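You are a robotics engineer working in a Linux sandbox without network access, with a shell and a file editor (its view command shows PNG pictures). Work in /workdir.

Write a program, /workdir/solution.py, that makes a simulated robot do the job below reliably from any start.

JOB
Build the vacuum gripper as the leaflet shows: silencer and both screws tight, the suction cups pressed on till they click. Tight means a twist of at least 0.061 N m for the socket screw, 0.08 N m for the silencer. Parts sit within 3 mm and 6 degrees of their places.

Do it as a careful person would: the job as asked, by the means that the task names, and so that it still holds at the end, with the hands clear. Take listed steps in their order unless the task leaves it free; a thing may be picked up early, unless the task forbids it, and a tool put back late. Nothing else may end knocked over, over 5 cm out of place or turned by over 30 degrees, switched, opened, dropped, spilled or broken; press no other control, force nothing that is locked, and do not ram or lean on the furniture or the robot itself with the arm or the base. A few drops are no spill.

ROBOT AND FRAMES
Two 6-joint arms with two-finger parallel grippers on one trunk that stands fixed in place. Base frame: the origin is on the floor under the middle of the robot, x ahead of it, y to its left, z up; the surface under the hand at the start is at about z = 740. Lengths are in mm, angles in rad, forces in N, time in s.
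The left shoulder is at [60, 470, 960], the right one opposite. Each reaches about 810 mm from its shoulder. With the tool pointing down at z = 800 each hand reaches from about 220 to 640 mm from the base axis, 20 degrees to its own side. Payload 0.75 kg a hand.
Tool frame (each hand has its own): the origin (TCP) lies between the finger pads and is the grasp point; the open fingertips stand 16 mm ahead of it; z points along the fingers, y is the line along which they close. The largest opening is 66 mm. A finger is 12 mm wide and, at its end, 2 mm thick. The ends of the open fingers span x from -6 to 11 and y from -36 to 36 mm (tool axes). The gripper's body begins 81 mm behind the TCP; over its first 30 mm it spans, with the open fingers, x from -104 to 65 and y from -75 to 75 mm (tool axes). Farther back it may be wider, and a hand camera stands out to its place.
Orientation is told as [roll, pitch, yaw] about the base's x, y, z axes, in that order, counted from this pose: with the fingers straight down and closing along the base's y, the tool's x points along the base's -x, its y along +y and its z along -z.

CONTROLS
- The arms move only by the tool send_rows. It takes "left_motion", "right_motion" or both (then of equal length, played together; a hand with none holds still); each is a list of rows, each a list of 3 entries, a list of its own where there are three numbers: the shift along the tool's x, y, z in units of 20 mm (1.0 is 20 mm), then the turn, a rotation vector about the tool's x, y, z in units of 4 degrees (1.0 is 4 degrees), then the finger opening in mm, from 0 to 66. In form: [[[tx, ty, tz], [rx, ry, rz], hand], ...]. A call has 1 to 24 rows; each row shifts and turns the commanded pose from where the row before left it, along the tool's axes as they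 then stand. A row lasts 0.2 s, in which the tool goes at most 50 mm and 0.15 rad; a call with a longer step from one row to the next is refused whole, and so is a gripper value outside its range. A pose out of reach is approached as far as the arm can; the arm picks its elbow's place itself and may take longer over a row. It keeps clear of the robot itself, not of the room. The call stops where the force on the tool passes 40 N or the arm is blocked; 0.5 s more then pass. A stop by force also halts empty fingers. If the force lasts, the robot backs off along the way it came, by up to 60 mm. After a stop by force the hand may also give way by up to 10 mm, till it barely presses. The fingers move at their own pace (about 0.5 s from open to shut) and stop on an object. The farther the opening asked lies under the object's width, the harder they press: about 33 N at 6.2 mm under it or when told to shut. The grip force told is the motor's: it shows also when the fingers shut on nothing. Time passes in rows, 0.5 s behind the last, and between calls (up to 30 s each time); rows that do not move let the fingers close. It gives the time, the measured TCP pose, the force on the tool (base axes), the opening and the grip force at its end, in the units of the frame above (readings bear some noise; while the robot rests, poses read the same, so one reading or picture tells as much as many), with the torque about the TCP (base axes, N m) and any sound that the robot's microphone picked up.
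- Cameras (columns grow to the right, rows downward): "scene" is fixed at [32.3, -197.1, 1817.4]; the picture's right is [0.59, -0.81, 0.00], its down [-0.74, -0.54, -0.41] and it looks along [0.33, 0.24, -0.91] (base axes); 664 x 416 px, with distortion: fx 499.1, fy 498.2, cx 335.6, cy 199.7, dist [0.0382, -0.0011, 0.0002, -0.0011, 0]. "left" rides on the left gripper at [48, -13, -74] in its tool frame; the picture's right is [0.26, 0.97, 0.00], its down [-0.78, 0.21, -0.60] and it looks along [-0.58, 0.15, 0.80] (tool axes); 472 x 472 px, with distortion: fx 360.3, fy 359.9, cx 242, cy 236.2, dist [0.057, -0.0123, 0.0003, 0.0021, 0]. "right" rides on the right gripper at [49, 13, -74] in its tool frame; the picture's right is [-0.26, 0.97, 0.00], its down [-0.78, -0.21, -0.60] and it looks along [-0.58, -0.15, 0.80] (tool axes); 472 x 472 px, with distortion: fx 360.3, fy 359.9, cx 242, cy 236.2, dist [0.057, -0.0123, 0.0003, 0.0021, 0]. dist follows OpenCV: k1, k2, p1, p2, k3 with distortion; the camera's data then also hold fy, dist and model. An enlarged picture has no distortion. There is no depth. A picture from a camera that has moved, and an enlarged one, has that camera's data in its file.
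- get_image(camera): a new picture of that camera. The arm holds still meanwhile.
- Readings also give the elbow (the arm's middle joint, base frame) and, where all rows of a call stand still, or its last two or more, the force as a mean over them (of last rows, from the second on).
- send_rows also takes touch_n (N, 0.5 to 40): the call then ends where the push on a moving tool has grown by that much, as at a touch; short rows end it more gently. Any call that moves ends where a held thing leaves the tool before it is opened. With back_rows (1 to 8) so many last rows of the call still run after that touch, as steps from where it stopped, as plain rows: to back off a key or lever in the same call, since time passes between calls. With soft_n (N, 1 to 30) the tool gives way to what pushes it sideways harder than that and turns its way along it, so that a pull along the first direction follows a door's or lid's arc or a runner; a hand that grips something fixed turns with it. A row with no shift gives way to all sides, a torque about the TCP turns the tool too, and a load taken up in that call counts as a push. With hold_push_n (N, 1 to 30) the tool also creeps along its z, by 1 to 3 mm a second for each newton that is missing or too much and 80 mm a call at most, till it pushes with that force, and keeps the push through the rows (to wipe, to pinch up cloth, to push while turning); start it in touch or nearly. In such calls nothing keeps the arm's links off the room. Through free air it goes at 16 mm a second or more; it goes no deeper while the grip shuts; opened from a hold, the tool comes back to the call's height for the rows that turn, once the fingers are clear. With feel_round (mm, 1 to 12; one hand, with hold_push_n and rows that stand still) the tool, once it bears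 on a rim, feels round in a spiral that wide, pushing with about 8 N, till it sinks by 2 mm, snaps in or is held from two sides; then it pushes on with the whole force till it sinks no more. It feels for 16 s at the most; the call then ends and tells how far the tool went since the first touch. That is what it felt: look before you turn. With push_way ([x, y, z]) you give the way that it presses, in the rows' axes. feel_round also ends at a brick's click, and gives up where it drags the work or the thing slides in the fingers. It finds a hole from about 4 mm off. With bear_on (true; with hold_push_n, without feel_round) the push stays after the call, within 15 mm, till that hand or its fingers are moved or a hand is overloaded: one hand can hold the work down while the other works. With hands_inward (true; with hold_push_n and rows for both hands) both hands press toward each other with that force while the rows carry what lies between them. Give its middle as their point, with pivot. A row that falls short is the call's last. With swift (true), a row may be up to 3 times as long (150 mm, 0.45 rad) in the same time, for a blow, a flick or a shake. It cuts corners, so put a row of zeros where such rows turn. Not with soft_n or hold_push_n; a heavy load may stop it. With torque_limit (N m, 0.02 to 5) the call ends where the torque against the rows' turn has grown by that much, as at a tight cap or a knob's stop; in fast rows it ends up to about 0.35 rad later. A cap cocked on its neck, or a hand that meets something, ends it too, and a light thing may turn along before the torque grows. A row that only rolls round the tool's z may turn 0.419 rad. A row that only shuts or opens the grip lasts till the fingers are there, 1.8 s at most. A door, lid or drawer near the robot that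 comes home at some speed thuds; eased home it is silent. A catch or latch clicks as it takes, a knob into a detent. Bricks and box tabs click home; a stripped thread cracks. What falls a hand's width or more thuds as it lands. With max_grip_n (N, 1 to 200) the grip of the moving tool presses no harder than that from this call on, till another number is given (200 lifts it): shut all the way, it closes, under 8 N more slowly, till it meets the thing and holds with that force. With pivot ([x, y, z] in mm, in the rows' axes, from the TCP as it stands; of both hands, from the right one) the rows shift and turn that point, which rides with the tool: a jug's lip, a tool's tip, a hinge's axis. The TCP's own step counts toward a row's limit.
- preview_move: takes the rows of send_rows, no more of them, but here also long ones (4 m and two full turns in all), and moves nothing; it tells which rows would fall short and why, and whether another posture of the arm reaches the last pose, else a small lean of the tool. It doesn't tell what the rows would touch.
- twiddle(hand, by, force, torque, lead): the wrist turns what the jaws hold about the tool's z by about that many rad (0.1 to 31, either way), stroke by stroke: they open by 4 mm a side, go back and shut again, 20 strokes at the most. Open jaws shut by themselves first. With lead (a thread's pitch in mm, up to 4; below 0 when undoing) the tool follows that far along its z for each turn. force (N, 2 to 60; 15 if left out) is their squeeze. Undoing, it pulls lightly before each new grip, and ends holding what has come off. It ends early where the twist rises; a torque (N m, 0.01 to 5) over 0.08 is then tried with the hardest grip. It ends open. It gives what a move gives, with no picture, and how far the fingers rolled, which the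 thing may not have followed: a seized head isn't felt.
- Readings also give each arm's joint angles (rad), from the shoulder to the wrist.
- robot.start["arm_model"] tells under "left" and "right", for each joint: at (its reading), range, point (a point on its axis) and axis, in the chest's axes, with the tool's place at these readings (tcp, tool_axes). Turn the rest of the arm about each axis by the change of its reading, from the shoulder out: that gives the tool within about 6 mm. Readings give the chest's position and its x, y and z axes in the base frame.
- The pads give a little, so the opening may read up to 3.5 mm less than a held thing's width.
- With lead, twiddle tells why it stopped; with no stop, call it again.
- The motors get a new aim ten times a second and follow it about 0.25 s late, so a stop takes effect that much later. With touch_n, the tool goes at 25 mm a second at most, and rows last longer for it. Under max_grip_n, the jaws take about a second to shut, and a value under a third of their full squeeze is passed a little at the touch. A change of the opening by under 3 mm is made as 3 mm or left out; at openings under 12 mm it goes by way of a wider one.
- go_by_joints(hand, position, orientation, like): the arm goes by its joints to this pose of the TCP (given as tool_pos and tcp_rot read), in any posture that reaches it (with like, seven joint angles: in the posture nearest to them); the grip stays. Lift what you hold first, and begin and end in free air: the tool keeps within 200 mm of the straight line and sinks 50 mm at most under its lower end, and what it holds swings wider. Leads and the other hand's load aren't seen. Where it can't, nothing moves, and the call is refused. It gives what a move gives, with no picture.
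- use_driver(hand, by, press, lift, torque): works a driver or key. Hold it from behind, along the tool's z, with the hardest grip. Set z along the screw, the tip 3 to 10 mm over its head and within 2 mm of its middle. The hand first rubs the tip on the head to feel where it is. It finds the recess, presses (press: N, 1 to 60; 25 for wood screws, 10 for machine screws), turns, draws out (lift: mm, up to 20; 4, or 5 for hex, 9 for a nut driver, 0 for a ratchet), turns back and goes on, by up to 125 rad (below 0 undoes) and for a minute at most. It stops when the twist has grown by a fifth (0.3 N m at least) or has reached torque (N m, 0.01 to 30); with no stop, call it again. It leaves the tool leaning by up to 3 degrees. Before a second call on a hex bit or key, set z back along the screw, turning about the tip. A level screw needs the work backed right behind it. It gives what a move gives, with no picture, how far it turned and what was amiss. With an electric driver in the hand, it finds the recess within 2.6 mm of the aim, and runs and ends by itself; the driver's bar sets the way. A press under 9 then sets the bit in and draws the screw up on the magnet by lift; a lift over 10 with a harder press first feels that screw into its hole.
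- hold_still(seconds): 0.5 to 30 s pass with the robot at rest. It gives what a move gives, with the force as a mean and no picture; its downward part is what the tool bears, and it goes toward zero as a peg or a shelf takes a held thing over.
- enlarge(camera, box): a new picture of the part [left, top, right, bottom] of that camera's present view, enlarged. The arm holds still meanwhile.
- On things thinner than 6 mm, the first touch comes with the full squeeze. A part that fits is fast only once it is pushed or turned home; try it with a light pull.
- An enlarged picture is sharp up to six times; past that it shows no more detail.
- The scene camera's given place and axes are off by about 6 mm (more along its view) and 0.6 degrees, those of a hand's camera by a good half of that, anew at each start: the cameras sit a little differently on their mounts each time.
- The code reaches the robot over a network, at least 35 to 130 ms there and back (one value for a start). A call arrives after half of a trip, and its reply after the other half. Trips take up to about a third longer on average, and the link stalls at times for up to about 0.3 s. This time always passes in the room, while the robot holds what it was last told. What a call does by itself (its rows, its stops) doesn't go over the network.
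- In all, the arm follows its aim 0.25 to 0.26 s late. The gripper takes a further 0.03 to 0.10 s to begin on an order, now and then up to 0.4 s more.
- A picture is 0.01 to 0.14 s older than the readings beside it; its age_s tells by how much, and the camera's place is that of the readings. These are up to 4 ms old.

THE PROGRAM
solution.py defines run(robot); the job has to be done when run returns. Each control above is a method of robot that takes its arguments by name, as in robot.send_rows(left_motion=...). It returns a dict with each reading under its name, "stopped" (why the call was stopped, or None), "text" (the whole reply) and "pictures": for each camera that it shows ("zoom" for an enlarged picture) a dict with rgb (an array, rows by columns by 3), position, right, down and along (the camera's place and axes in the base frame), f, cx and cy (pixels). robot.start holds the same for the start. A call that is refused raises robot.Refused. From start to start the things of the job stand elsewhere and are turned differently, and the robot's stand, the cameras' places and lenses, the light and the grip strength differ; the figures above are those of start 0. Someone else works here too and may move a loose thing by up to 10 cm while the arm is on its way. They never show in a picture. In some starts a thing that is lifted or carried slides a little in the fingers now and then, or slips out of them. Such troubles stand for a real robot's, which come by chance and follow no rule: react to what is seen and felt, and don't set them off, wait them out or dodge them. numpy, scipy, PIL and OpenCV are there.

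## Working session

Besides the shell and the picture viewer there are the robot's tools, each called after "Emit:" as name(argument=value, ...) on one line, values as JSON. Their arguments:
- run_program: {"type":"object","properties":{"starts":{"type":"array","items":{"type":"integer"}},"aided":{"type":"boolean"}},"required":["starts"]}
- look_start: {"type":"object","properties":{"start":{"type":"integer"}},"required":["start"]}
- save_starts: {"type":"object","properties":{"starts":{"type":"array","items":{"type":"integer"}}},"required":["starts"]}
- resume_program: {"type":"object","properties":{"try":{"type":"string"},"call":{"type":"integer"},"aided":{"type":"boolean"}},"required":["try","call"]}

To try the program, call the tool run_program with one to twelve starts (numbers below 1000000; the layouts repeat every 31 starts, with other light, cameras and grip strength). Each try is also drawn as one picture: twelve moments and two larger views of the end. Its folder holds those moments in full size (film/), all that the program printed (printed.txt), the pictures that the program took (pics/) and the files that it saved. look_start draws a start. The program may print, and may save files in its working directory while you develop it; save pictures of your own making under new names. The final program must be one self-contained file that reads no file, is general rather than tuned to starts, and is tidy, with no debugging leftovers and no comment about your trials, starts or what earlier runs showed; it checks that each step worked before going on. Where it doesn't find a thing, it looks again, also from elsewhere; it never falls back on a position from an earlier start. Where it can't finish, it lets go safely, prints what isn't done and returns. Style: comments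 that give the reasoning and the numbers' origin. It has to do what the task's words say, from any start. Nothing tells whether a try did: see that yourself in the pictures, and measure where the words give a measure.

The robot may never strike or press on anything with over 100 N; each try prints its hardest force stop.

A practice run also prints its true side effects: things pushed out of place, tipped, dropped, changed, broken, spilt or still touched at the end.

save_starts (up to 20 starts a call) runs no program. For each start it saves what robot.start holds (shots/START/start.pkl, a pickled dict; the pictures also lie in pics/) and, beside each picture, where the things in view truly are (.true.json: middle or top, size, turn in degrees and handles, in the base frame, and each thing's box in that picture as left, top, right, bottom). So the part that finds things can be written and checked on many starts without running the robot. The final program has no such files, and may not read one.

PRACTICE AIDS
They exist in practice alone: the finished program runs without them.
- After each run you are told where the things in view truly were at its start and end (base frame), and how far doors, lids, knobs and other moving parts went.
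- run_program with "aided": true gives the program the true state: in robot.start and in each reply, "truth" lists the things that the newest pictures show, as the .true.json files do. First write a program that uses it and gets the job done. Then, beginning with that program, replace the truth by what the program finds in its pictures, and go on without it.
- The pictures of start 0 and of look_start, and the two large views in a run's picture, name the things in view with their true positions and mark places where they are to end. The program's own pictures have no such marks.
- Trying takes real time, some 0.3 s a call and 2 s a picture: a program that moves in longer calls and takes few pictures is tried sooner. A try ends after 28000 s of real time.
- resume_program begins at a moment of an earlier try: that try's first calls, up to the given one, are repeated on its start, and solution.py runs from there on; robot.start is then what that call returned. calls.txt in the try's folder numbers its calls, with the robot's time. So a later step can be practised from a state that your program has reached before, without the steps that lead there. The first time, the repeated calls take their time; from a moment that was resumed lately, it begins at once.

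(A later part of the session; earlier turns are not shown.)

```bash
cd /workdir; cat src/45_bench.py src/50_survey.py src/80_job.py
```

```text
# ---------------------------------------------------------------------------------------------
# What lies where
# ---------------------------------------------------------------------------------------------


class Seating:
    """How a kind of part goes on the body.

    mouths are where its foot first meets the seats, in the body's axes. It is let go at one depth
    below that and then lies at another; forces are the pushes to try in turn where it sticks.
    """

    def __init__(self, mouths, release, lies, forces):
        self.mouths, self.release, self.lies, self.forces = np.array(mouths), release, lies, forces


SEATINGS = {  # in the leaflet's order
    SILENCER: Seating([PORT], 3.5, 3.5, [3, 6]),
    STEM: Seating(STEM_HOLES, 16, 16, [3, 8, 14]),
    KEEPER: Seating([36 * UP], 33, 33, [3, 8]),  # over the stems' tips, down on the bosses
    SCREW: Seating(SCREW_HOLES + 8 * UP, 22, 28, [2, 5]),
    CUP: Seating(STEM_HOLES + 36 * UP, 8, 8, [3, 10, 17, 23, 28]),
}
CELL = 2.0  # the plan of the bench has cells of this size
PLAN = np.stack(np.meshgrid(np.arange(150, 860, CELL), np.arange(-700, 700, CELL), indexing="ij"), -1)


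def plan_of(views, colour, z):
    """For each cell, from -1 to 1, how well the pictures agree on that colour at that height."""
    points = np.dstack([PLAN, np.full(PLAN.shape[:2], z)]).astype(np.float32)
    votes, weights = np.zeros(PLAN.shape[:2]), np.full(PLAN.shape[:2], 1e-3)
    for view in views:
        in_camera = apply(inverse(view.camera), points)
        pixels = view.pixels(in_camera).astype(np.float32)
        # Something tall in front tells nothing of what lies behind it, and near pictures count more.
        telling = ~(view.fingers | view.masks["blue"] | view.masks["orange"])
        vote = cv2.remap(np.float32(telling * (2 * view.masks[colour] - 1)), pixels, None, cv2.INTER_NEAREST)
        weight = abs(vote) * (in_camera[..., 2] > 50) * (300**2 / (in_camera**2).sum(-1)) ** 2
        votes, weights = votes + vote * weight, weights + weight
    return np.float32(votes / weights)


def footprint(solids, yaw, grow=0.0):
    """A mask, in cells of the plan, of some boxes turned by yaw."""
    half = int((np.linalg.norm(abs(solids[:, :2]) + solids[:, 3:5], axis=1).max() + 16) / CELL)
    cells = CELL * np.moveaxis(np.mgrid[-half:half + 1, -half:half + 1], 0, -1) @ about_z(yaw)[:2, :2]
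    beyond = (abs(cells[..., None, :] - solids[:, :2]) - solids[:, 3:5]).max(-1).min(-1)
    return np.float32(np.clip(0.5 + (grow - beyond) / CELL, 0, 1))


def find_shape(solids, within, around, yaws, z):
    """Where one plan best fills a shape while another surrounds it: a score up to 1, and the pose."""
    def best_at(yaw):
        shape = footprint(solids, yaw)
        rim = footprint(solids, yaw, 10) - shape
        score = (cv2.filter2D(within, -1, shape / shape.sum(), borderType=cv2.BORDER_CONSTANT)
                 + cv2.filter2D(around, -1, rim / rim.sum(), borderType=cv2.BORDER_CONSTANT)) / 2
        return score.max(), yaw, score.argmax()

    rough = max(map(best_at, yaws))[1]
    score, yaw, cell = max(map(best_at, rough + (yaws[1] - yaws[0]) * np.linspace(-0.6, 0.6, 9)))
    return score, frame(about_z(yaw), (*PLAN.reshape(-1, 2)[cell], z))


def likeness(part, views):
    """How well a part's silhouette covers a patch of its colour, from 0 to 1.

    Bare ground in its place counts against it; any other colour may be something in front of it.
    """
    hits = total = 0.0
    for view in views:
        shape, colour = part.silhouette(view), view.masks[part.kind.colour]
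        if (shape & ~view.fingers).any():
            ground = view.masks["mat"] | view.masks["wood"]
            beside = grown(shape, np.sqrt(shape.sum()) / 5) & ~shape
            hit, bare, stray = (mask.sum() / shape.sum() for mask in
                                (shape & colour, shape & ground, beside & colour))
            hits, total = hits + hit, total + hit + bare + stray + 0.2 * (1 - hit - bare)
    return hits / max(total, 1e-6)


def is_gone(thing, views):
    """Whether bare mat now shows where a round part was."""
    if isinstance(thing.kind, Turned):
        for view in views:
            if view.shows(view.project(thing.middle)):
                shape = thing.silhouette(view)
                if (shape & view.masks["mat"]).sum() > 0.6 * shape.sum() > 60:
                    return True
    return False


class Bench:
    def __init__(self, body):
        self.body = Thing(BODY, body)
        self.fitted = []    # the parts on the body
        self.others = []    # loose parts, their holders and the leaflet
        self.mat = None     # the plan of where the bare mat was seen
        self.border = None  # a polygon just inside the mat's edge
        self.emptied = []   # the holes of the screw block that have no screw, the latest one last
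        self.waiting = []   # a screw that stands in the body only until it is taken up anew
        self.doubted = []   # places where a close look did not show the part that was expected

    @property
    def things(self):
        return [self.body] + self.fitted + self.others

    def besides(self, part):
        """Everything but the part at that place."""
        return [thing for thing in self.things
                if thing.kind is not part.kind or length(thing.middle - part.middle) > 5]

    def loose(self, kind):
        return [thing for thing in self.others if thing.kind is kind]

    def missing(self, kind):
        return len(SEATINGS[kind].mouths) - sum(thing.kind is kind for thing in self.things)

    def free_seats(self, kind):
        """The parts of that kind that the body still lacks, as they are to lie."""
        seating = SEATINGS[kind]
        seats = [Thing(kind, self.body.pose @ frame(place=mouth - seating.lies * UP))
                 for mouth in seating.mouths]
        taken = [part.middle for part in self.fitted if part.kind is kind]
        return [seat for seat in seats if all(length(seat.middle - place) > 20 for place in taken)]

    def hole_in_block(self, part):
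        return [i for block in self.loose(SCREW_BLOCK) for i, hole in enumerate(SCREWS_IN_BLOCK)
                if length((block.pose @ hole - part.pose)[:3, 3]) < 15]

    def forget(self, part):
        self.others.remove(part)
        self.waiting = [thing for thing in self.waiting if thing is not part]
        self.emptied += self.hole_in_block(part)

    def put_down(self, part):
        self.others.append(part)
        self.waiting += [part] * bool(self.body.distances(part.pose[:3, 3]) < 0)
        self.emptied = [hole for hole in self.emptied if hole not in self.hole_in_block(part)]

    def floor_at(self, place, level):
        """The height of whatever a part at this place could stand on, from some level up."""
        heights = np.arange(level + 0.25, level + 32, 0.5)
        column = np.c_[np.tile(place[:2], (len(heights), 1)), heights]
        holders = [thing for thing in self.things if thing.kind in HOLDERS + [KEEPER]]
        inside = np.any([thing.distances(column) < 0 for thing in holders] + [heights < 0], 0)
        return heights[inside].max(initial=level - 0.25) + 0.25

    def map_out(self, views):
        """Find everything but the fitted parts afresh, in pictures that cover the bench."""
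        self.others, self.mat = list(self.waiting), plan_of(views, "mat", TABLE)
        bare = cv2.erode(np.uint8(self.mat > 0.5), np.ones((15, 15), np.uint8)) > 0
        self.border = cv2.convexHull(np.float32(PLAN[bare]))

        # The leaflet's lower edge is a long strip of paper, with the mat in front and at its ends.
        paper = plan_of(views, "white", TABLE)
        paper[PLAN[..., 0] < self.body.pose[0, 3]] = -1
        score, pose = find_shape(np.array([box(12, 0, 12, 210, 0, 0)]), paper, self.mat,
                                 np.linspace(-0.45, 0.45, 19), TABLE)
        log('leaflet', score)  #DEV
        if score > 0.15:
            self.others.append(Thing(LEAFLET, pose @ frame(about_y(LEAFLET_LEAN))))

        for kind in BOARDS:
            self.find_flat(kind, views, [TABLE])
        if block := self.find_flat(SCREW_BLOCK, views, [TABLE]):
            # The driver's handle tells which end of the block is which.
            ends = [block.pose @ frame(about_z(yaw)) for yaw in (0, np.pi)]
            block.pose = max(ends, key=lambda end: likeness(Thing(DRIVER, end @ DRIVER_IN_BLOCK), views))
            self.others.append(Thing(DRIVER, block.pose @ DRIVER_IN_BLOCK))
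            self.others += [Thing(SCREW, block.pose @ hole) for i, hole in enumerate(SCREWS_IN_BLOCK)
                            if i not in self.emptied]
        if self.missing(KEEPER):
            keeper = self.find_flat(KEEPER, views, [TABLE + KEEPER_REST.height, TABLE])
            if keeper and keeper.pose[2, 3] > TABLE:
                self.others.append(Thing(KEEPER_REST, raised(keeper.pose, -KEEPER_REST.height)))
        self.take_stock(views)
        if block and self.emptied and self.missing(SCREW) > 0:
            # A screw that lies nowhere may have slid back into its hole; a close look will tell.
            self.put_down(Thing(SCREW, block.pose @ SCREWS_IN_BLOCK[self.emptied[-1]]))

    def find_flat(self, kind, views, floors):
        """Find a flat-topped thing by its plan, among those cells that nothing else has taken."""
        level = np.dstack([PLAN, np.full(PLAN.shape[:2], TABLE + 4)])
        taken = np.any([thing.distances(level) < 0 for thing in self.things], 0)
        finds = []
        for floor in floors:
            plan = plan_of(views, kind.colour, floor + kind.height)
            plan[taken] = -1
            finds.append(find_shape(kind.solids, plan, -plan, np.arange(0, np.pi, np.pi / 24), floor))
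        score, pose = max(finds, key=first)
        log(kind.name, score)  #DEV
        if score < 0.55:
            return None
        self.others.append(Thing(kind, pose))
        return self.others[-1]

    def take_stock(self, views):
        """Forget round parts that are gone and find new ones; tell whether anything has changed."""
        before = list(self.others)
        self.others = [thing for thing in before if not is_gone(thing, views)]
        for kind in (CUP, STEM, SILENCER, SCREW):
            finds = []
            for _, view, pixel in self.patches(kind, views) if self.missing(kind) > 0 else []:
                sure = [part for score, part in finds if score > 0.8]
                if len(sure) >= self.missing(kind):
                    break
                if not any(view.at(grown(part.silhouette(view), 3), pixel) for part in sure):
                    over_body = self.body.distances(view.on_level(pixel, BODY_TOP + 10)) < 13
                    finds.append(max((self.recognise(kind, views, view, pixel, level)
                                      for level in (TABLE, BODY_TOP)[:1 + over_body]), key=first))
                    log('  candidate', kind.name, finds[-1][1].middle, finds[-1][1].pose[2, 2], finds[-1][0])  #DEV
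            for score, part in sorted(finds, key=lambda find: -find[0]):
                is_apart = all(thing.distances(part.middle) > 3 for thing in self.things
                               if thing.kind not in HOLDERS)
                if score > 0.6 and is_apart and self.missing(kind) > 0:
                    self.others.append(part)
        return self.others != before

    def patches(self, kind, views):
        """The middles of patches of a part's colour and size that no known thing accounts for."""
        found = []
        side_area = 2 * (2 * kind.solids[:, 5] * kind.solids[:, 6]).sum()
        for view in views:
            mask = view.masks[kind.colour].copy()
            for thing in self.things:
                if thing.kind is kind or thing.kind in (LEAFLET, KEEPER, SCREW_BLOCK, DRIVER):
                    mask &= ~grown(thing.silhouette(view), 4)
            mask = cv2.morphologyEx(np.uint8(mask), cv2.MORPH_OPEN, np.ones((3, 3), np.uint8))
            _, _, stats, middles = cv2.connectedComponentsWithStats(mask)
            for size, pixel in zip(stats[1:, cv2.CC_STAT_AREA], middles[1:]):
                place = view.on_level(pixel, TABLE + 15)
                distance = length(place - view.camera[:3, 3])
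                on_mat = cv2.pointPolygonTest(self.border, (place[0], place[1]), True) > -35
                if on_mat and distance < 600 and 0.2 < size * (distance / view.f) ** 2 / side_area < 2.5:
                    found.append((distance, view, pixel))
        return sorted(found, key=first)

    def recognise(self, kind, views, view, pixel, level):
        """Try each way in which a part can rest at a pixel of one view: the best score and part."""
        place = view.on_level(pixel, level + 15)
        views = [other for other in views if other.shows(other.project(place))]
        views = sorted(views, key=lambda other: length(other.camera[:3, 3] - place))[:4] or [view]
        finds = []
        for tilt in kind.rests:
            parts = []
            for yaw in np.arange(0, 2 * np.pi, np.pi / 8) if np.sin(tilt) > 0.5 else [0]:
                part = Thing(kind, kind.resting(tilt, yaw, place, level))
                for _ in range(2):
                    middle = view.on_level(pixel, part.middle[2])
                    part.pose = kind.resting(tilt, yaw, middle, self.floor_at(middle, level))
                parts.append(part)
            for part in sorted(parts, key=lambda part: -likeness(part, [view]))[:3]:
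                fit = fit_resting(part, views, (8, 5, 3, 1.5))
                finds.append((likeness(part, views) * min(0.6 + fit.share, 1), part))
        return max(finds, key=first)


# ---------------------------------------------------------------------------------------------
# Looking over the bench
# ---------------------------------------------------------------------------------------------

# Radius from the shoulder, angle toward the bench's middle, and the tool's tilt. The upper half of
# each picture is free of the fingers; these halves cover the bench from 170 to 830 mm out.
SURVEY = ((390, 1.15, 0.0), (410, 0.65, 0.0), (520, 0.8, 0.2), (520, 0.25, 0.2), (400, 0.05, 0.0),
          (260, -0.05, -0.3), (260, 0.55, -0.3), (280, 1.1, -0.3))
HIGH = 1050.0  # a TCP height at which the fingers pass over everything, the leaflet included


def polar_pose(hand, radius, inward, tilt, z=HIGH):
    heading = -SIDE[hand] * inward
    place = shoulder(hand) + about_z(heading) @ (radius, 0, 0)
    return frame(tool_turn(heading, tilt), (place[0], place[1], z))


def parked(hand):
    return polar_pose(hand, 300, 0.1, 0.0)


def facing(arm, eye, target):
    """The tool pose that has its camera at eye, and the target above the fingers in the picture."""
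    sight = arm.mount[:3, :3] @ unit((0, -0.3, 1))  # in the tool's axes
    way = unit(target - eye)
    tilt = np.arccos(min(-way[2] / np.hypot(sight[0], sight[2]), 1)) - np.arctan2(-sight[0], sight[2])
    turn = tool_turn(bearing(way) - bearing(tool_turn(0, tilt) @ sight), tilt)
    return frame(turn, eye - turn @ arm.mount[:3, 3])


def calibration_poses(arm, body):
    """Poses that show the body from unlike postures, so that the joints' offsets come apart."""
    target, base = body[:3, 3], shoulder(arm.hand)
    away = (target - base)[:2]
    for around, short, z in ((0.42, 170, 1000), (0.12, 290, 985), (-0.36, 170, 1000),
                             (-0.2, 100, 1080), (0.1, 110, 1010)):
        radius = np.clip(length(away) - short, 230, 470)
        eye = base + about_z(bearing(away) + SIDE[arm.hand] * around) @ (radius, 0, 0)
        yield facing(arm, np.array([max(eye[0], 190), eye[1], z]), target)


def survey(arm, aside=0.0):
    views = []
    for radius, inward, tilt in SURVEY:
        arm.swing([polar_pose(arm.hand, radius, inward + aside, tilt)])
        views.append(arm.look())
    return views


def balance_on_table(arm, views):
    """Take out the camera's colour cast: the green mat, which fills the pictures, is the reference."""
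    upper = np.concatenate([view.raw[:140:4, ::4].reshape(-1, 3) for view in views]) + 1.0
    ratios = np.log(upper / upper[:, 1:2])
    greenish = ratios[ratios[:, 0] + ratios[:, 2] < -0.2]
    arm.white_balance = (np.array([0.76, 1.0, 0.84]) / np.exp(np.median(greenish, 0))).astype(np.float32)


def calibrate(arms, views):
    """Calibrate both arms on the body, and return its pose. The new pictures join the views."""
    found = [(view, *seen) for view in views if (seen := spot_body(view))]
    if not found:
        raise Trouble("the blue body is nowhere to be seen")
    view, _, in_camera = max(found, key=lambda item: item[1].count / length(item[2][:3, 3]))
    yaw = bearing((view.camera @ in_camera)[:3, 0])
    middle = view.on_level(view.pixels(in_camera[:3, 3]), BODY_TOP)
    calibration = Calibration(arms, frame(about_z(yaw), middle))
    for sighting in found:
        calibration.add(*sighting)
    for arm in arms:
        tips = fingertips_in_camera([view for view in views if view.arm is arm])
        if tips is not None:
            calibration.fingertips[arm] = tips
    calibration.solve()
    for arm in arms:
        for pose in calibration_poses(arm, calibration.body):
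            arm.swing([pose])
            known = any(sighting[0] is arm for sighting in calibration.sightings)
            view = arm.look(calibration.body[:3, 3], 125 if known else 170)
            if seen := spot_body(view):
                calibration.add(view, *seen)
                if not known:
                    calibration.solve()
            log('cal view', seen and (seen[0].count, seen[0].share))  #DEV
            views.append(view)
        arm.swing([parked(arm.hand)], rest=0)
    calibration.solve()
    return calibration.body


def toward_ejector(body, views):
    """The body's top looks the same after half a turn, but at one end the ejector hides the mat."""
    def mat_in_its_place(pose):
        spots = apply(pose, lattice((85, 125), (-10, 10), (-10, -10), 5))
        return sum(view.at(view.masks["mat"], pixels[view.shows(pixels)]).sum()
                   for view in views for pixels in [view.project(spots)])

    log('mat at ends', [mat_in_its_place(p) for p in (body, body @ frame(about_z(np.pi)))])  #DEV
    return min(body, body @ frame(about_z(np.pi)), key=mat_in_its_place)


# ---------------------------------------------------------------------------------------------
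# The job
# ---------------------------------------------------------------------------------------------

PATIENCE = 12  # steps without progress; moving parts out of corners and turning them over takes some


class Job:
    def __init__(self, robot):
        self.arms = left, right = [Arm(robot, hand) for hand in SIDE]
        left.other, right.other = right, left
        self.bench = None
        self.tight = []
        self.surveys = 0
        self.unsure = False  # whether things may have moved since the last look around

    def get_bearings(self):
        views = []
        self.arms[1].swing([parked("right")], rest=0)
        for arm in self.arms:
            own = survey(arm)
            arm.swing([parked(arm.hand)], rest=0)
            balance_on_table(arm, own)
            views += own
        self.bench = Bench(toward_ejector(calibrate(self.arms, views), views))
        self.bench.map_out(views)
        self.unsure = any(self.bench.missing(kind) for kind in SEATINGS)

    def look_around(self):
        """Map the bench anew, each time from other places."""
        self.surveys += 1
        views = []
        for arm in self.arms:
            park(arm, self.bench)
        for arm in self.arms:
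            arm.grip = OPEN
            views += survey(arm, aside=0.15 * np.sin(2 * self.surveys))
            for pose in calibration_poses(arm, self.bench.body.pose):
                arm.swing([pose])
                views.append(arm.look())
            arm.swing([parked(arm.hand)], rest=0)
        self.bench.map_out(views)
        self.unsure = False

    def step(self):
        """Do the next thing in the leaflet's order; tell whether there was one."""
        if self.bench is None:
            self.get_bearings()
            return True
        bench = self.bench
        for kind in SEATINGS:
            if seats := bench.free_seats(kind):
                if self.unsure or not bench.loose(kind):
                    self.look_around()
                move = next_move(self.arms, bench, seats)
                carry(bench, move, move.goal in seats)
                return True
            for part in bench.fitted:
                if part.kind is kind and kind in THREADS and part not in self.tight:
                    tighten(self.arms, bench, part)
                    self.tight.append(part)
                    return True
        return False

    def left_to_do(self):
        fitted = self.bench.fitted if self.bench else []
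        steps = [f"tighten a {part.kind.name}" for part in fitted
                 if part.kind in THREADS and part not in self.tight]
        for kind, seating in SEATINGS.items():
            lacking = len(seating.mouths) - sum(part.kind is kind for part in fitted)
            steps += [f"fit a {kind.name}", f"tighten a {kind.name}"][:1 + (kind in THREADS)] * lacking
        return steps

    def work(self):
        """Take step after step, for as long as one in several gets the job further."""
        in_vain, fewest = 0, len(self.left_to_do())
        while in_vain < PATIENCE:
            try:
                trace_step(self)  #DEV
                if not self.step():
                    return
            except Moved as trouble:
                print(f"Looking again: {trouble}.")
                log('TROUBLE', trouble)  #DEV
                self.unsure = any(self.bench.missing(kind) for kind in SEATINGS)
            except Trouble as trouble:
                print(f"Trying anew: {trouble}.")
                log('TROUBLE', trouble)  #DEV
                self.unsure = True
                for arm in self.arms:
                    persist(back_off, arm)
            left = len(self.left_to_do())
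            in_vain, fewest = (0, left) if left < fewest else (in_vain + 1, fewest)


def persist(action, *arguments):
    """Repeat a move that gets stopped on its way, a few times at most."""
    for _ in range(3):
        with contextlib.suppress(Trouble):
            action(*arguments)
            return


def back_off(arm):
    """Open a hand that is down among the things, and draw it out."""
    arm.held = None
    if arm.grip == 0:
        arm.set_grip(min(arm.opening + 8, OPEN))
    if arm.pose[2, 3] < TABLE + 160:
        arm.line(backed(arm.pose))


def run(robot):
    job = Job(robot)
    job.work()
    for arm in job.arms if job.bench else []:
        persist(park, arm, job.bench)
    steps = job.left_to_do()
    print(f"Not done: {', '.join(steps)}." if steps else "The vacuum gripper is built.")
```

```bash
cd /workdir; cat src/40_parts.py; cat tmp/t38.py; cat dev/off.py
```

```text
# ---------------------------------------------------------------------------------------------
# The things on the bench. Each has its origin in the middle of its underside, and z up; for a
# part that is the end that goes in first.
# ---------------------------------------------------------------------------------------------


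def box(x, y, half_x, half_y, bottom, top):
    """A solid: its middle, its half sizes, and the radius that is added to it in plan."""
    return x, y, (bottom + top) / 2, half_x, half_y, (top - bottom) / 2, 0.0


def cylinder(x, y, radius, bottom, top):
    return *box(x, y, 0, 0, bottom, top)[:6], radius


class Kind:
    """A kind of thing: its colour, and the solids that the hands must keep clear of."""

    def __init__(self, name, colour, solids):
        self.name, self.colour, self.solids = name, colour, np.array(solids, float)
        self.height = (self.solids[:, 2] + self.solids[:, 5]).max()

    def hulls(self):
        """Sets of points whose convex hulls make up the thing."""
        corners = np.array(list(itertools.product((1, -1), repeat=3)))
        return [(solid[:3] + corners[:, None] * solid[3:6]
                 + round_edge((0, 0, 0), solid[6], 12)[:, 0]).reshape(-1, 3) for solid in self.solids]


class Turned(Kind):
    """A kind of round part.

    profile lists (height, radius) of what has the part's colour; rests, the tilts in degrees at
    which it can lie; mix, the shares of red, green and blue in which it outshines its background.
    """

    def __init__(self, name, colour, solids, profile, rests, mix=None, ceiling=255):
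        super().__init__(name, colour, solids)
        self.profile, self.rests = np.array(profile, float), np.radians(rests)
        self.mix, self.ceiling = np.array(mix, np.float32), ceiling
        self.rings = np.array([round_edge((0, 0, z), r, 16)[:, 0] for z, r in self.profile])

    def hulls(self):
        return np.concatenate([self.rings[:-1], self.rings[1:]], 1)

    def resting(self, tilt, yaw, middle, floor):
        """The part's pose on a level floor, with its middle above the given one."""
        turn = about_z(yaw) @ about_y(tilt)
        place = middle[:2] - turn[:2, 2] * self.height / 2
        return frame(turn, (*place, floor - min(0, *self.profile @ (np.cos(tilt), -np.sin(tilt)))))

    def plane(self, view):
        return np.minimum(np.tensordot(self.mix, view.colours(), 1), self.ceiling)

    def radius_at(self, z):
        return np.interp(z, *self.profile.T, left=-1, right=-1)

    def outline(self, in_camera):
        """The silhouette: those rims and flanks that the camera's rays only graze."""
        eye = np.linalg.inv(in_camera)[:3, 3]
        closed = np.r_[self.profile[:1] * (1, 0), self.profile, self.profile[-1:] * (1, 0)]
        sides = unit(np.diff(closed, axis=0))
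        edges = []
        for (z, r), (rise, widening) in zip(self.profile, sides[:-1] + sides[1:]):
            rim = round_edge((0, 0, z), r, int(5 * r) + 12)
            rim[:, 2] = rim[:, 2] * rise - UP * widening
            edges.append(rim)
        for (z0, r0), (z1, r1) in zip(self.profile, self.profile[1:]):
            grazing = (r0 - (r1 - r0) / max(z1 - z0, 1e-6) * (z0 - eye[2])) / max(length(eye[:2]), 1e-6)
            if z1 - z0 > 2 and abs(grazing) < 1:
                for side in (1, -1):
                    out = about_z(bearing(eye) + side * np.arccos(grazing))[:, 0]
                    edges.append(straight_edge(out * r0 + UP * z0, out * r1 + UP * z1, out,
                                               int((z1 - z0) * length(unit(eye)[:2])) + 1))
        edges = np.concatenate(edges)
        steps = np.linspace(-1, 1, 60)
        on_rays = edges[:, :1] + unit(edges[:, :1] - eye) * (45 * steps * abs(steps))[:, None]
        depth = self.radius_at(on_rays[..., 2]) - np.linalg.norm(on_rays[..., :2], axis=2)
        return edges[depth.max(1) < 0.03]


class Steel(Turned):
    """A shiny part has no colour of its own; it only differs from its background."""

    def plane(self, view):
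        red, green, blue = view.colours()
        return 0.6 * green + 1j * (2 * red - green - blue)


class Plate(Kind):
    """A kind of flat thing, known by the edges of its top."""

    def __init__(self, name, colour, solids, edges, plane):
        super().__init__(name, colour, solids)
        self.edges, self.plane = edges, plane

    def outline(self, _):
        return self.edges


def keeper_edges(z=8):
    """The keeper is H-shaped: two crossbars, joined by a spine along x."""
    edges = []
    for s in (1, -1):
        edges += [straight_edge((s * 65, -47, z), (s * 65, 47, z), (s, 0, 0), 30),
                  straight_edge((-39, s * 15, z), (39, s * 15, z), (0, s, 0), 26),
                  round_edge((s * 24, 0, z), 2.9, 14, hole=True)]
        for t in (1, -1):
            edges += [straight_edge((s * 39, t * 47, z), (s * 65, t * 47, z), (0, t, 0), 9),
                      straight_edge((s * 39, t * 15, z), (s * 39, t * 47, z), (-s, 0, 0), 10),
                      round_edge((s * 52, t * 34, z), 6.75, 24, hole=True)]
    return np.concatenate(edges)


STEM = Turned("stem", "brass", [cylinder(0, 0, 6.25, 0, 52), cylinder(0, 0, 9.5, 16, 18.6)],
              [(0, 4.8), (1, 5.85), (16, 5.85), (16.01, 9.5), (18.6, 9.5), (18.61, 6.25),
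               (42.7, 6.25), (44, 5), (44.01, 3.5), (50.7, 3.5), (52, 2.3)],
              rests=(0, 98), mix=(0.5, 0, -1), ceiling=5)
CUP = Turned("suction cup", "red", [cylinder(0, 0, 8.5, 0, 10), cylinder(0, 0, 15.5, 10, 28)],
             [(0, 8.5), (9, 8.5), (12.5, 14.45), (13.6, 14.45), (17, 10), (19.5, 14.45),
              (20.6, 14.45), (23.5, 10), (28, 16)], rests=(0, 87, 180), mix=(1, -1, 0))
SILENCER = Turned("silencer", "white", [cylinder(0, 0, 4, 0, 6), cylinder(0, 0, 9.7, 6, 41)],
                  [(12.4, 9.5), (39, 9.5), (41, 7.5)], rests=(0, 90, 180), mix=(1, -0.7, 0))
SCREW = Steel("screw", "steel", [cylinder(0, 0, 2.5, 0, 33), cylinder(0, 0, 4.25, 33, 38)],
              [(0, 2), (0.5, 2.45), (33, 2.45), (33.01, 4.25), (38, 4.25)],
              rests=(0, 87, 180))
KEEPER = Plate("keeper", "grey",
               [box(0, 0, 39, 15, 0, 8), box(52, 0, 13, 47, 0, 8), box(-52, 0, 13, 47, 0, 8)],
               keeper_edges(), lambda view: view.colours()[0])
KEEPER_REST = Kind("keeper rest", None, [box(0, 0, 57, 22, 0, 12)])
# The plate, the flange that it stands on, the ejector and its hose fitting.
BODY = Plate("body", "blue", [box(0, 0, *BODY_HALF, -27, 0), cylinder(0, 0, 48, -62, -27),
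                              box(100, 0, 28, 14, -32, -10), box(90, -23, 6, 10, -27, -15)],
             BODY_EDGES, blueness)
BOARDS = [Kind("peg board", "wood", [box(0, 0, 60, 60, 0, 8)]),
          Kind("stem board", "wood", [box(0, 0, 100, 30, 0, 22)]),
          Kind("silencer block", "wood", [box(0, 0, 22, 22, 0, 14)])]
SCREW_BLOCK = Kind("screw block", "grey", [box(0, 0, 65, 30, 0, 30)])
HOLDERS = BOARDS + [KEEPER_REST, SCREW_BLOCK]
SCREWS_IN_BLOCK = [frame(place=(x, 0, 4)) for x in (-45, -12)]
DRIVER_IN_BLOCK = frame(place=(39, 0, 4))
DRIVER = Kind("hex driver", "orange", [cylinder(0, 0, 3, 26, 58), cylinder(0, 0, 17, 58, 126)])
# The leaflet's origin is in the middle of its lower edge, z runs up the sheet, x goes behind it.
LEAFLET = Kind("leaflet", "white", [box(20, 0, 20, 212, 0, 300)])
LEAFLET_LEAN = np.radians(27)


class Thing:
    def __init__(self, kind, pose):
        self.kind, self.pose = kind, pose

    @property
    def middle(self):
        return apply(self.pose, UP * self.kind.height / 2)

    @property
    def points(self):
        return apply(self.pose, np.concatenate(self.kind.hulls())[::5])

    def silhouette(self, view):
        to_camera = inverse(view.camera) @ self.pose
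        hulls = [apply(to_camera, hull) for hull in self.kind.hulls()]
        return view.filled([view.pixels(hull) for hull in hulls if hull[:, 2].max() > 20])

    def outline(self, in_camera, covers):
        """The edges that a camera sees past some other things."""
        edges = self.kind.outline(in_camera)
        points, eye = apply(self.pose, edges[:, 0]), apply(self.pose, inverse(in_camera)[:3, 3])
        steps = np.arange(1, 130, 3.0)
        rays = points[:, None] + unit(eye - points)[:, None] * steps[:, None]
        doubt = np.minimum(0.15 * steps - 0.5, 2)  # what only touches the thing hides nothing
        seen = np.ones(len(edges), bool)
        for cover in covers:
            if cover.distances(rays[::5, ::5]).min(initial=99) < 25:
                seen &= (cover.distances(rays) > doubt).all(1)
        return edges[seen]

    def distances(self, points):
        """How far each point lies outside the thing."""
        solids = self.kind.solids
        beyond = abs(apply(inverse(self.pose), points)[..., None, :] - solids[:, :3]) - solids[:, 3:6]
        x, y, z = np.moveaxis(beyond, -1, 0)
        return outside(outside(x, y) - solids[:, 6], z).min(-1)


def outside(a, b):
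    """The distance from a corner, given how far a point lies beyond each of its two faces."""
    return np.hypot(np.maximum(a, 0), np.maximum(b, 0)) + np.minimum(np.maximum(a, b), 0)


def fit_part(kind, views, placed, spread, reaches, covers=()):
    """The fit of a part that lies still while it is pictured, and its pose, which is placed(x).

    covers are things that may stand in front of it.
    """
    part = Thing(kind, placed(np.zeros(len(spread))))
    seen = [(view, kind.plane(view), grown(view.fingers, 3), inverse(view.camera)) for view in views]

    def sights(x):
        pose = placed(x)
        return [(view, plane, hidden, to_camera @ pose) for view, plane, hidden, to_camera in seen]

    fit = Fit(sights, lambda pose: part.outline(pose, covers), spread, reaches)
    return fit, placed(fit.x)


def fit_resting(part, views, reaches, spread=(5, 5, 0.1), covers=()):
    """Correct the place and yaw of a part that rests on something level, and return the fit."""
    start, middle = shifted(part.pose, -part.middle), part.middle
    has_yaw = part.kind is KEEPER or abs(part.pose[2, 2]) < 0.9
    fit, part.pose = fit_part(part.kind, views, lambda x: frame(about_z(x[3]), middle + x[:3]) @ start,
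                              (*spread, 0.2 if has_yaw else 1e-6), reaches, covers)
    return fit


exec(open('/workdir/dev/off.py').read())
run='033_start185'; cks=sorted(int(f.split('_')[-1][:-4]) for f in glob.glob('/workdir/runs/%s/ck_j_*'%run))
job=loadck(run+'/ck_j_%d.pkl'%cks[-2]); b=job.bench; A=job.arms
S=[Station(p,b.besides(p)) for p in b.loose(SCREW)]; G=[Station(p,b.besides(p)) for p in b.free_seats(SCREW)]
print([(s.part.middle,[s.hardship([a]) for a in A]) for s in S+G])
for s in S+G:
    for a in A: print(a.hand,[(int(round(np.degrees(np.arctan2(g.tool[0,2],-g.tool[2,2])))),round(float(s.reach(a,g)[0]+g.cost),1)) for g in GRASPS[SCREW] if np.isfinite(s.reach(a,g)[0])])
for r,c in ((45,6),(35,12)):
  for p in free_places(b,r,c):
    R=[]
    for yaw in np.arange(0,2*np.pi,np.pi/6):
        st=Station(Thing(SCREW,SCREW.resting(np.radians(87),yaw,p,TABLE)),b.things)
        R.append((min(Move(A,s,st).cost for s in S),min(Move(A,st,g).cost for g in G)))
    R=np.array(R); print(r,p[:2],'in',np.isfinite(R[:,0])*1,'out',np.isfinite(R[:,1])*1,R.sum(1).min().round(1))
# offline helpers: exec the sources with hooks, load saved views
import sys,glob,os,types
_src=''.join(open(f).read() for f in sorted(glob.glob('/workdir/src/*.py')))+open('/workdir/dev/hooks.py').read()
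open('/workdir/tmp/all.py','w').write(_src)
exec(compile(_src,'/workdir/tmp/all.py','exec'))
DEV['save']=False
def loadview(run,n,arm=None):
    d=pickle.load(open(glob.glob('/workdir/runs/%s/v%03d.pkl'%(run,n))[0],'rb'))
    a=Arm.__new__(Arm) if arm is None else arm
    if arm is None: a.hand=d['hand'];a.offsets=d['offsets'];a.mount=d['mount'];a.given_mount=d['given'];a.white_balance=d['wb']
    v=View.__new__(View); v.arm=a; v.reading=d['reading']; v.opening=d['opening']; v.raw=d['raw']; v.f=d['f']; v.centre=d['centre']
    v.size=np.array(v.raw.shape[1::-1]); v.n=n
    v.fingers=v.filled([v.pixels(apply(inverse(a.mount),finger_corners(v.opening,s))) for s in (1,-1)])
    return v
def show(ims,cols,scale=1,name='m'):
    ims=[(getattr(i,'im',None) if getattr(i,'im',None) is not None else i.raw[:,:,::-1]) if isinstance(i,View) else i for i in ims]
    ims=[cv2.resize(np.ascontiguousarray(i),None,fx=scale,fy=scale,interpolation=cv2.INTER_CUBIC if scale>1 else cv2.INTER_AREA) for i in ims]
    H=max(i.shape[0] for i in ims);W=max(i.shape[1] for i in ims);n=(len(ims)+cols-1)//cols
    m=np.zeros((H*n,W*cols,3),np.uint8)
    for k,i in enumerate(ims): m[k//cols*H:k//cols*H+i.shape[0],k%cols*W:k%cols*W+i.shape[1]]=i if i.ndim==3 else i[...,None]
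    cv2.imwrite('/workdir/tmp/%s.png'%name,m)
def loadck(path):
    class R: start={'pictures':{}}; Refused=Exception
    s=spy(R()); return restore(s,open(glob.glob('/workdir/runs/'+path)[0],'rb').read())
def loadrun(run):
    c=loadck(run+'/ck_cal*'); T,ns=pickle.load(open(glob.glob('/workdir/runs/%s/truth.pkl'%run)[0],'rb'))
    A={a.hand:a for a in c.arms}; V={}
    for f in sorted(glob.glob('/workdir/runs/%s/v*.pkl'%run)):
        n=int(f[-7:-4]); V[n]=loadview(run,n,A[pickle.load(open(f,'rb'))['hand']])
    return c,T,ns,V
def firstck(run):
    fs=glob.glob('/workdir/runs/%s/ck_j_*.pkl'%run); return min(fs,key=lambda f:int(f.split('_')[-1][:-4]))[len('/workdir/runs/'):]
def jobviews(run,ck=None,ns=range(1,27)):
    job=loadck(run+'/ck_j_%d.pkl'%ck if ck else firstck(run)); A={a.hand:a for a in job.arms}
    return job,[loadview(run,n,A[pickle.load(open(glob.glob('/workdir/runs/%s/v%03d.pkl'%(run,n))[0],'rb'))['hand']]) for n in ns]
def vinfo(run,n): return pickle.load(open(glob.glob('/workdir/runs/%s/v%03d.pkl'%(run,n))[0],'rb'))
```

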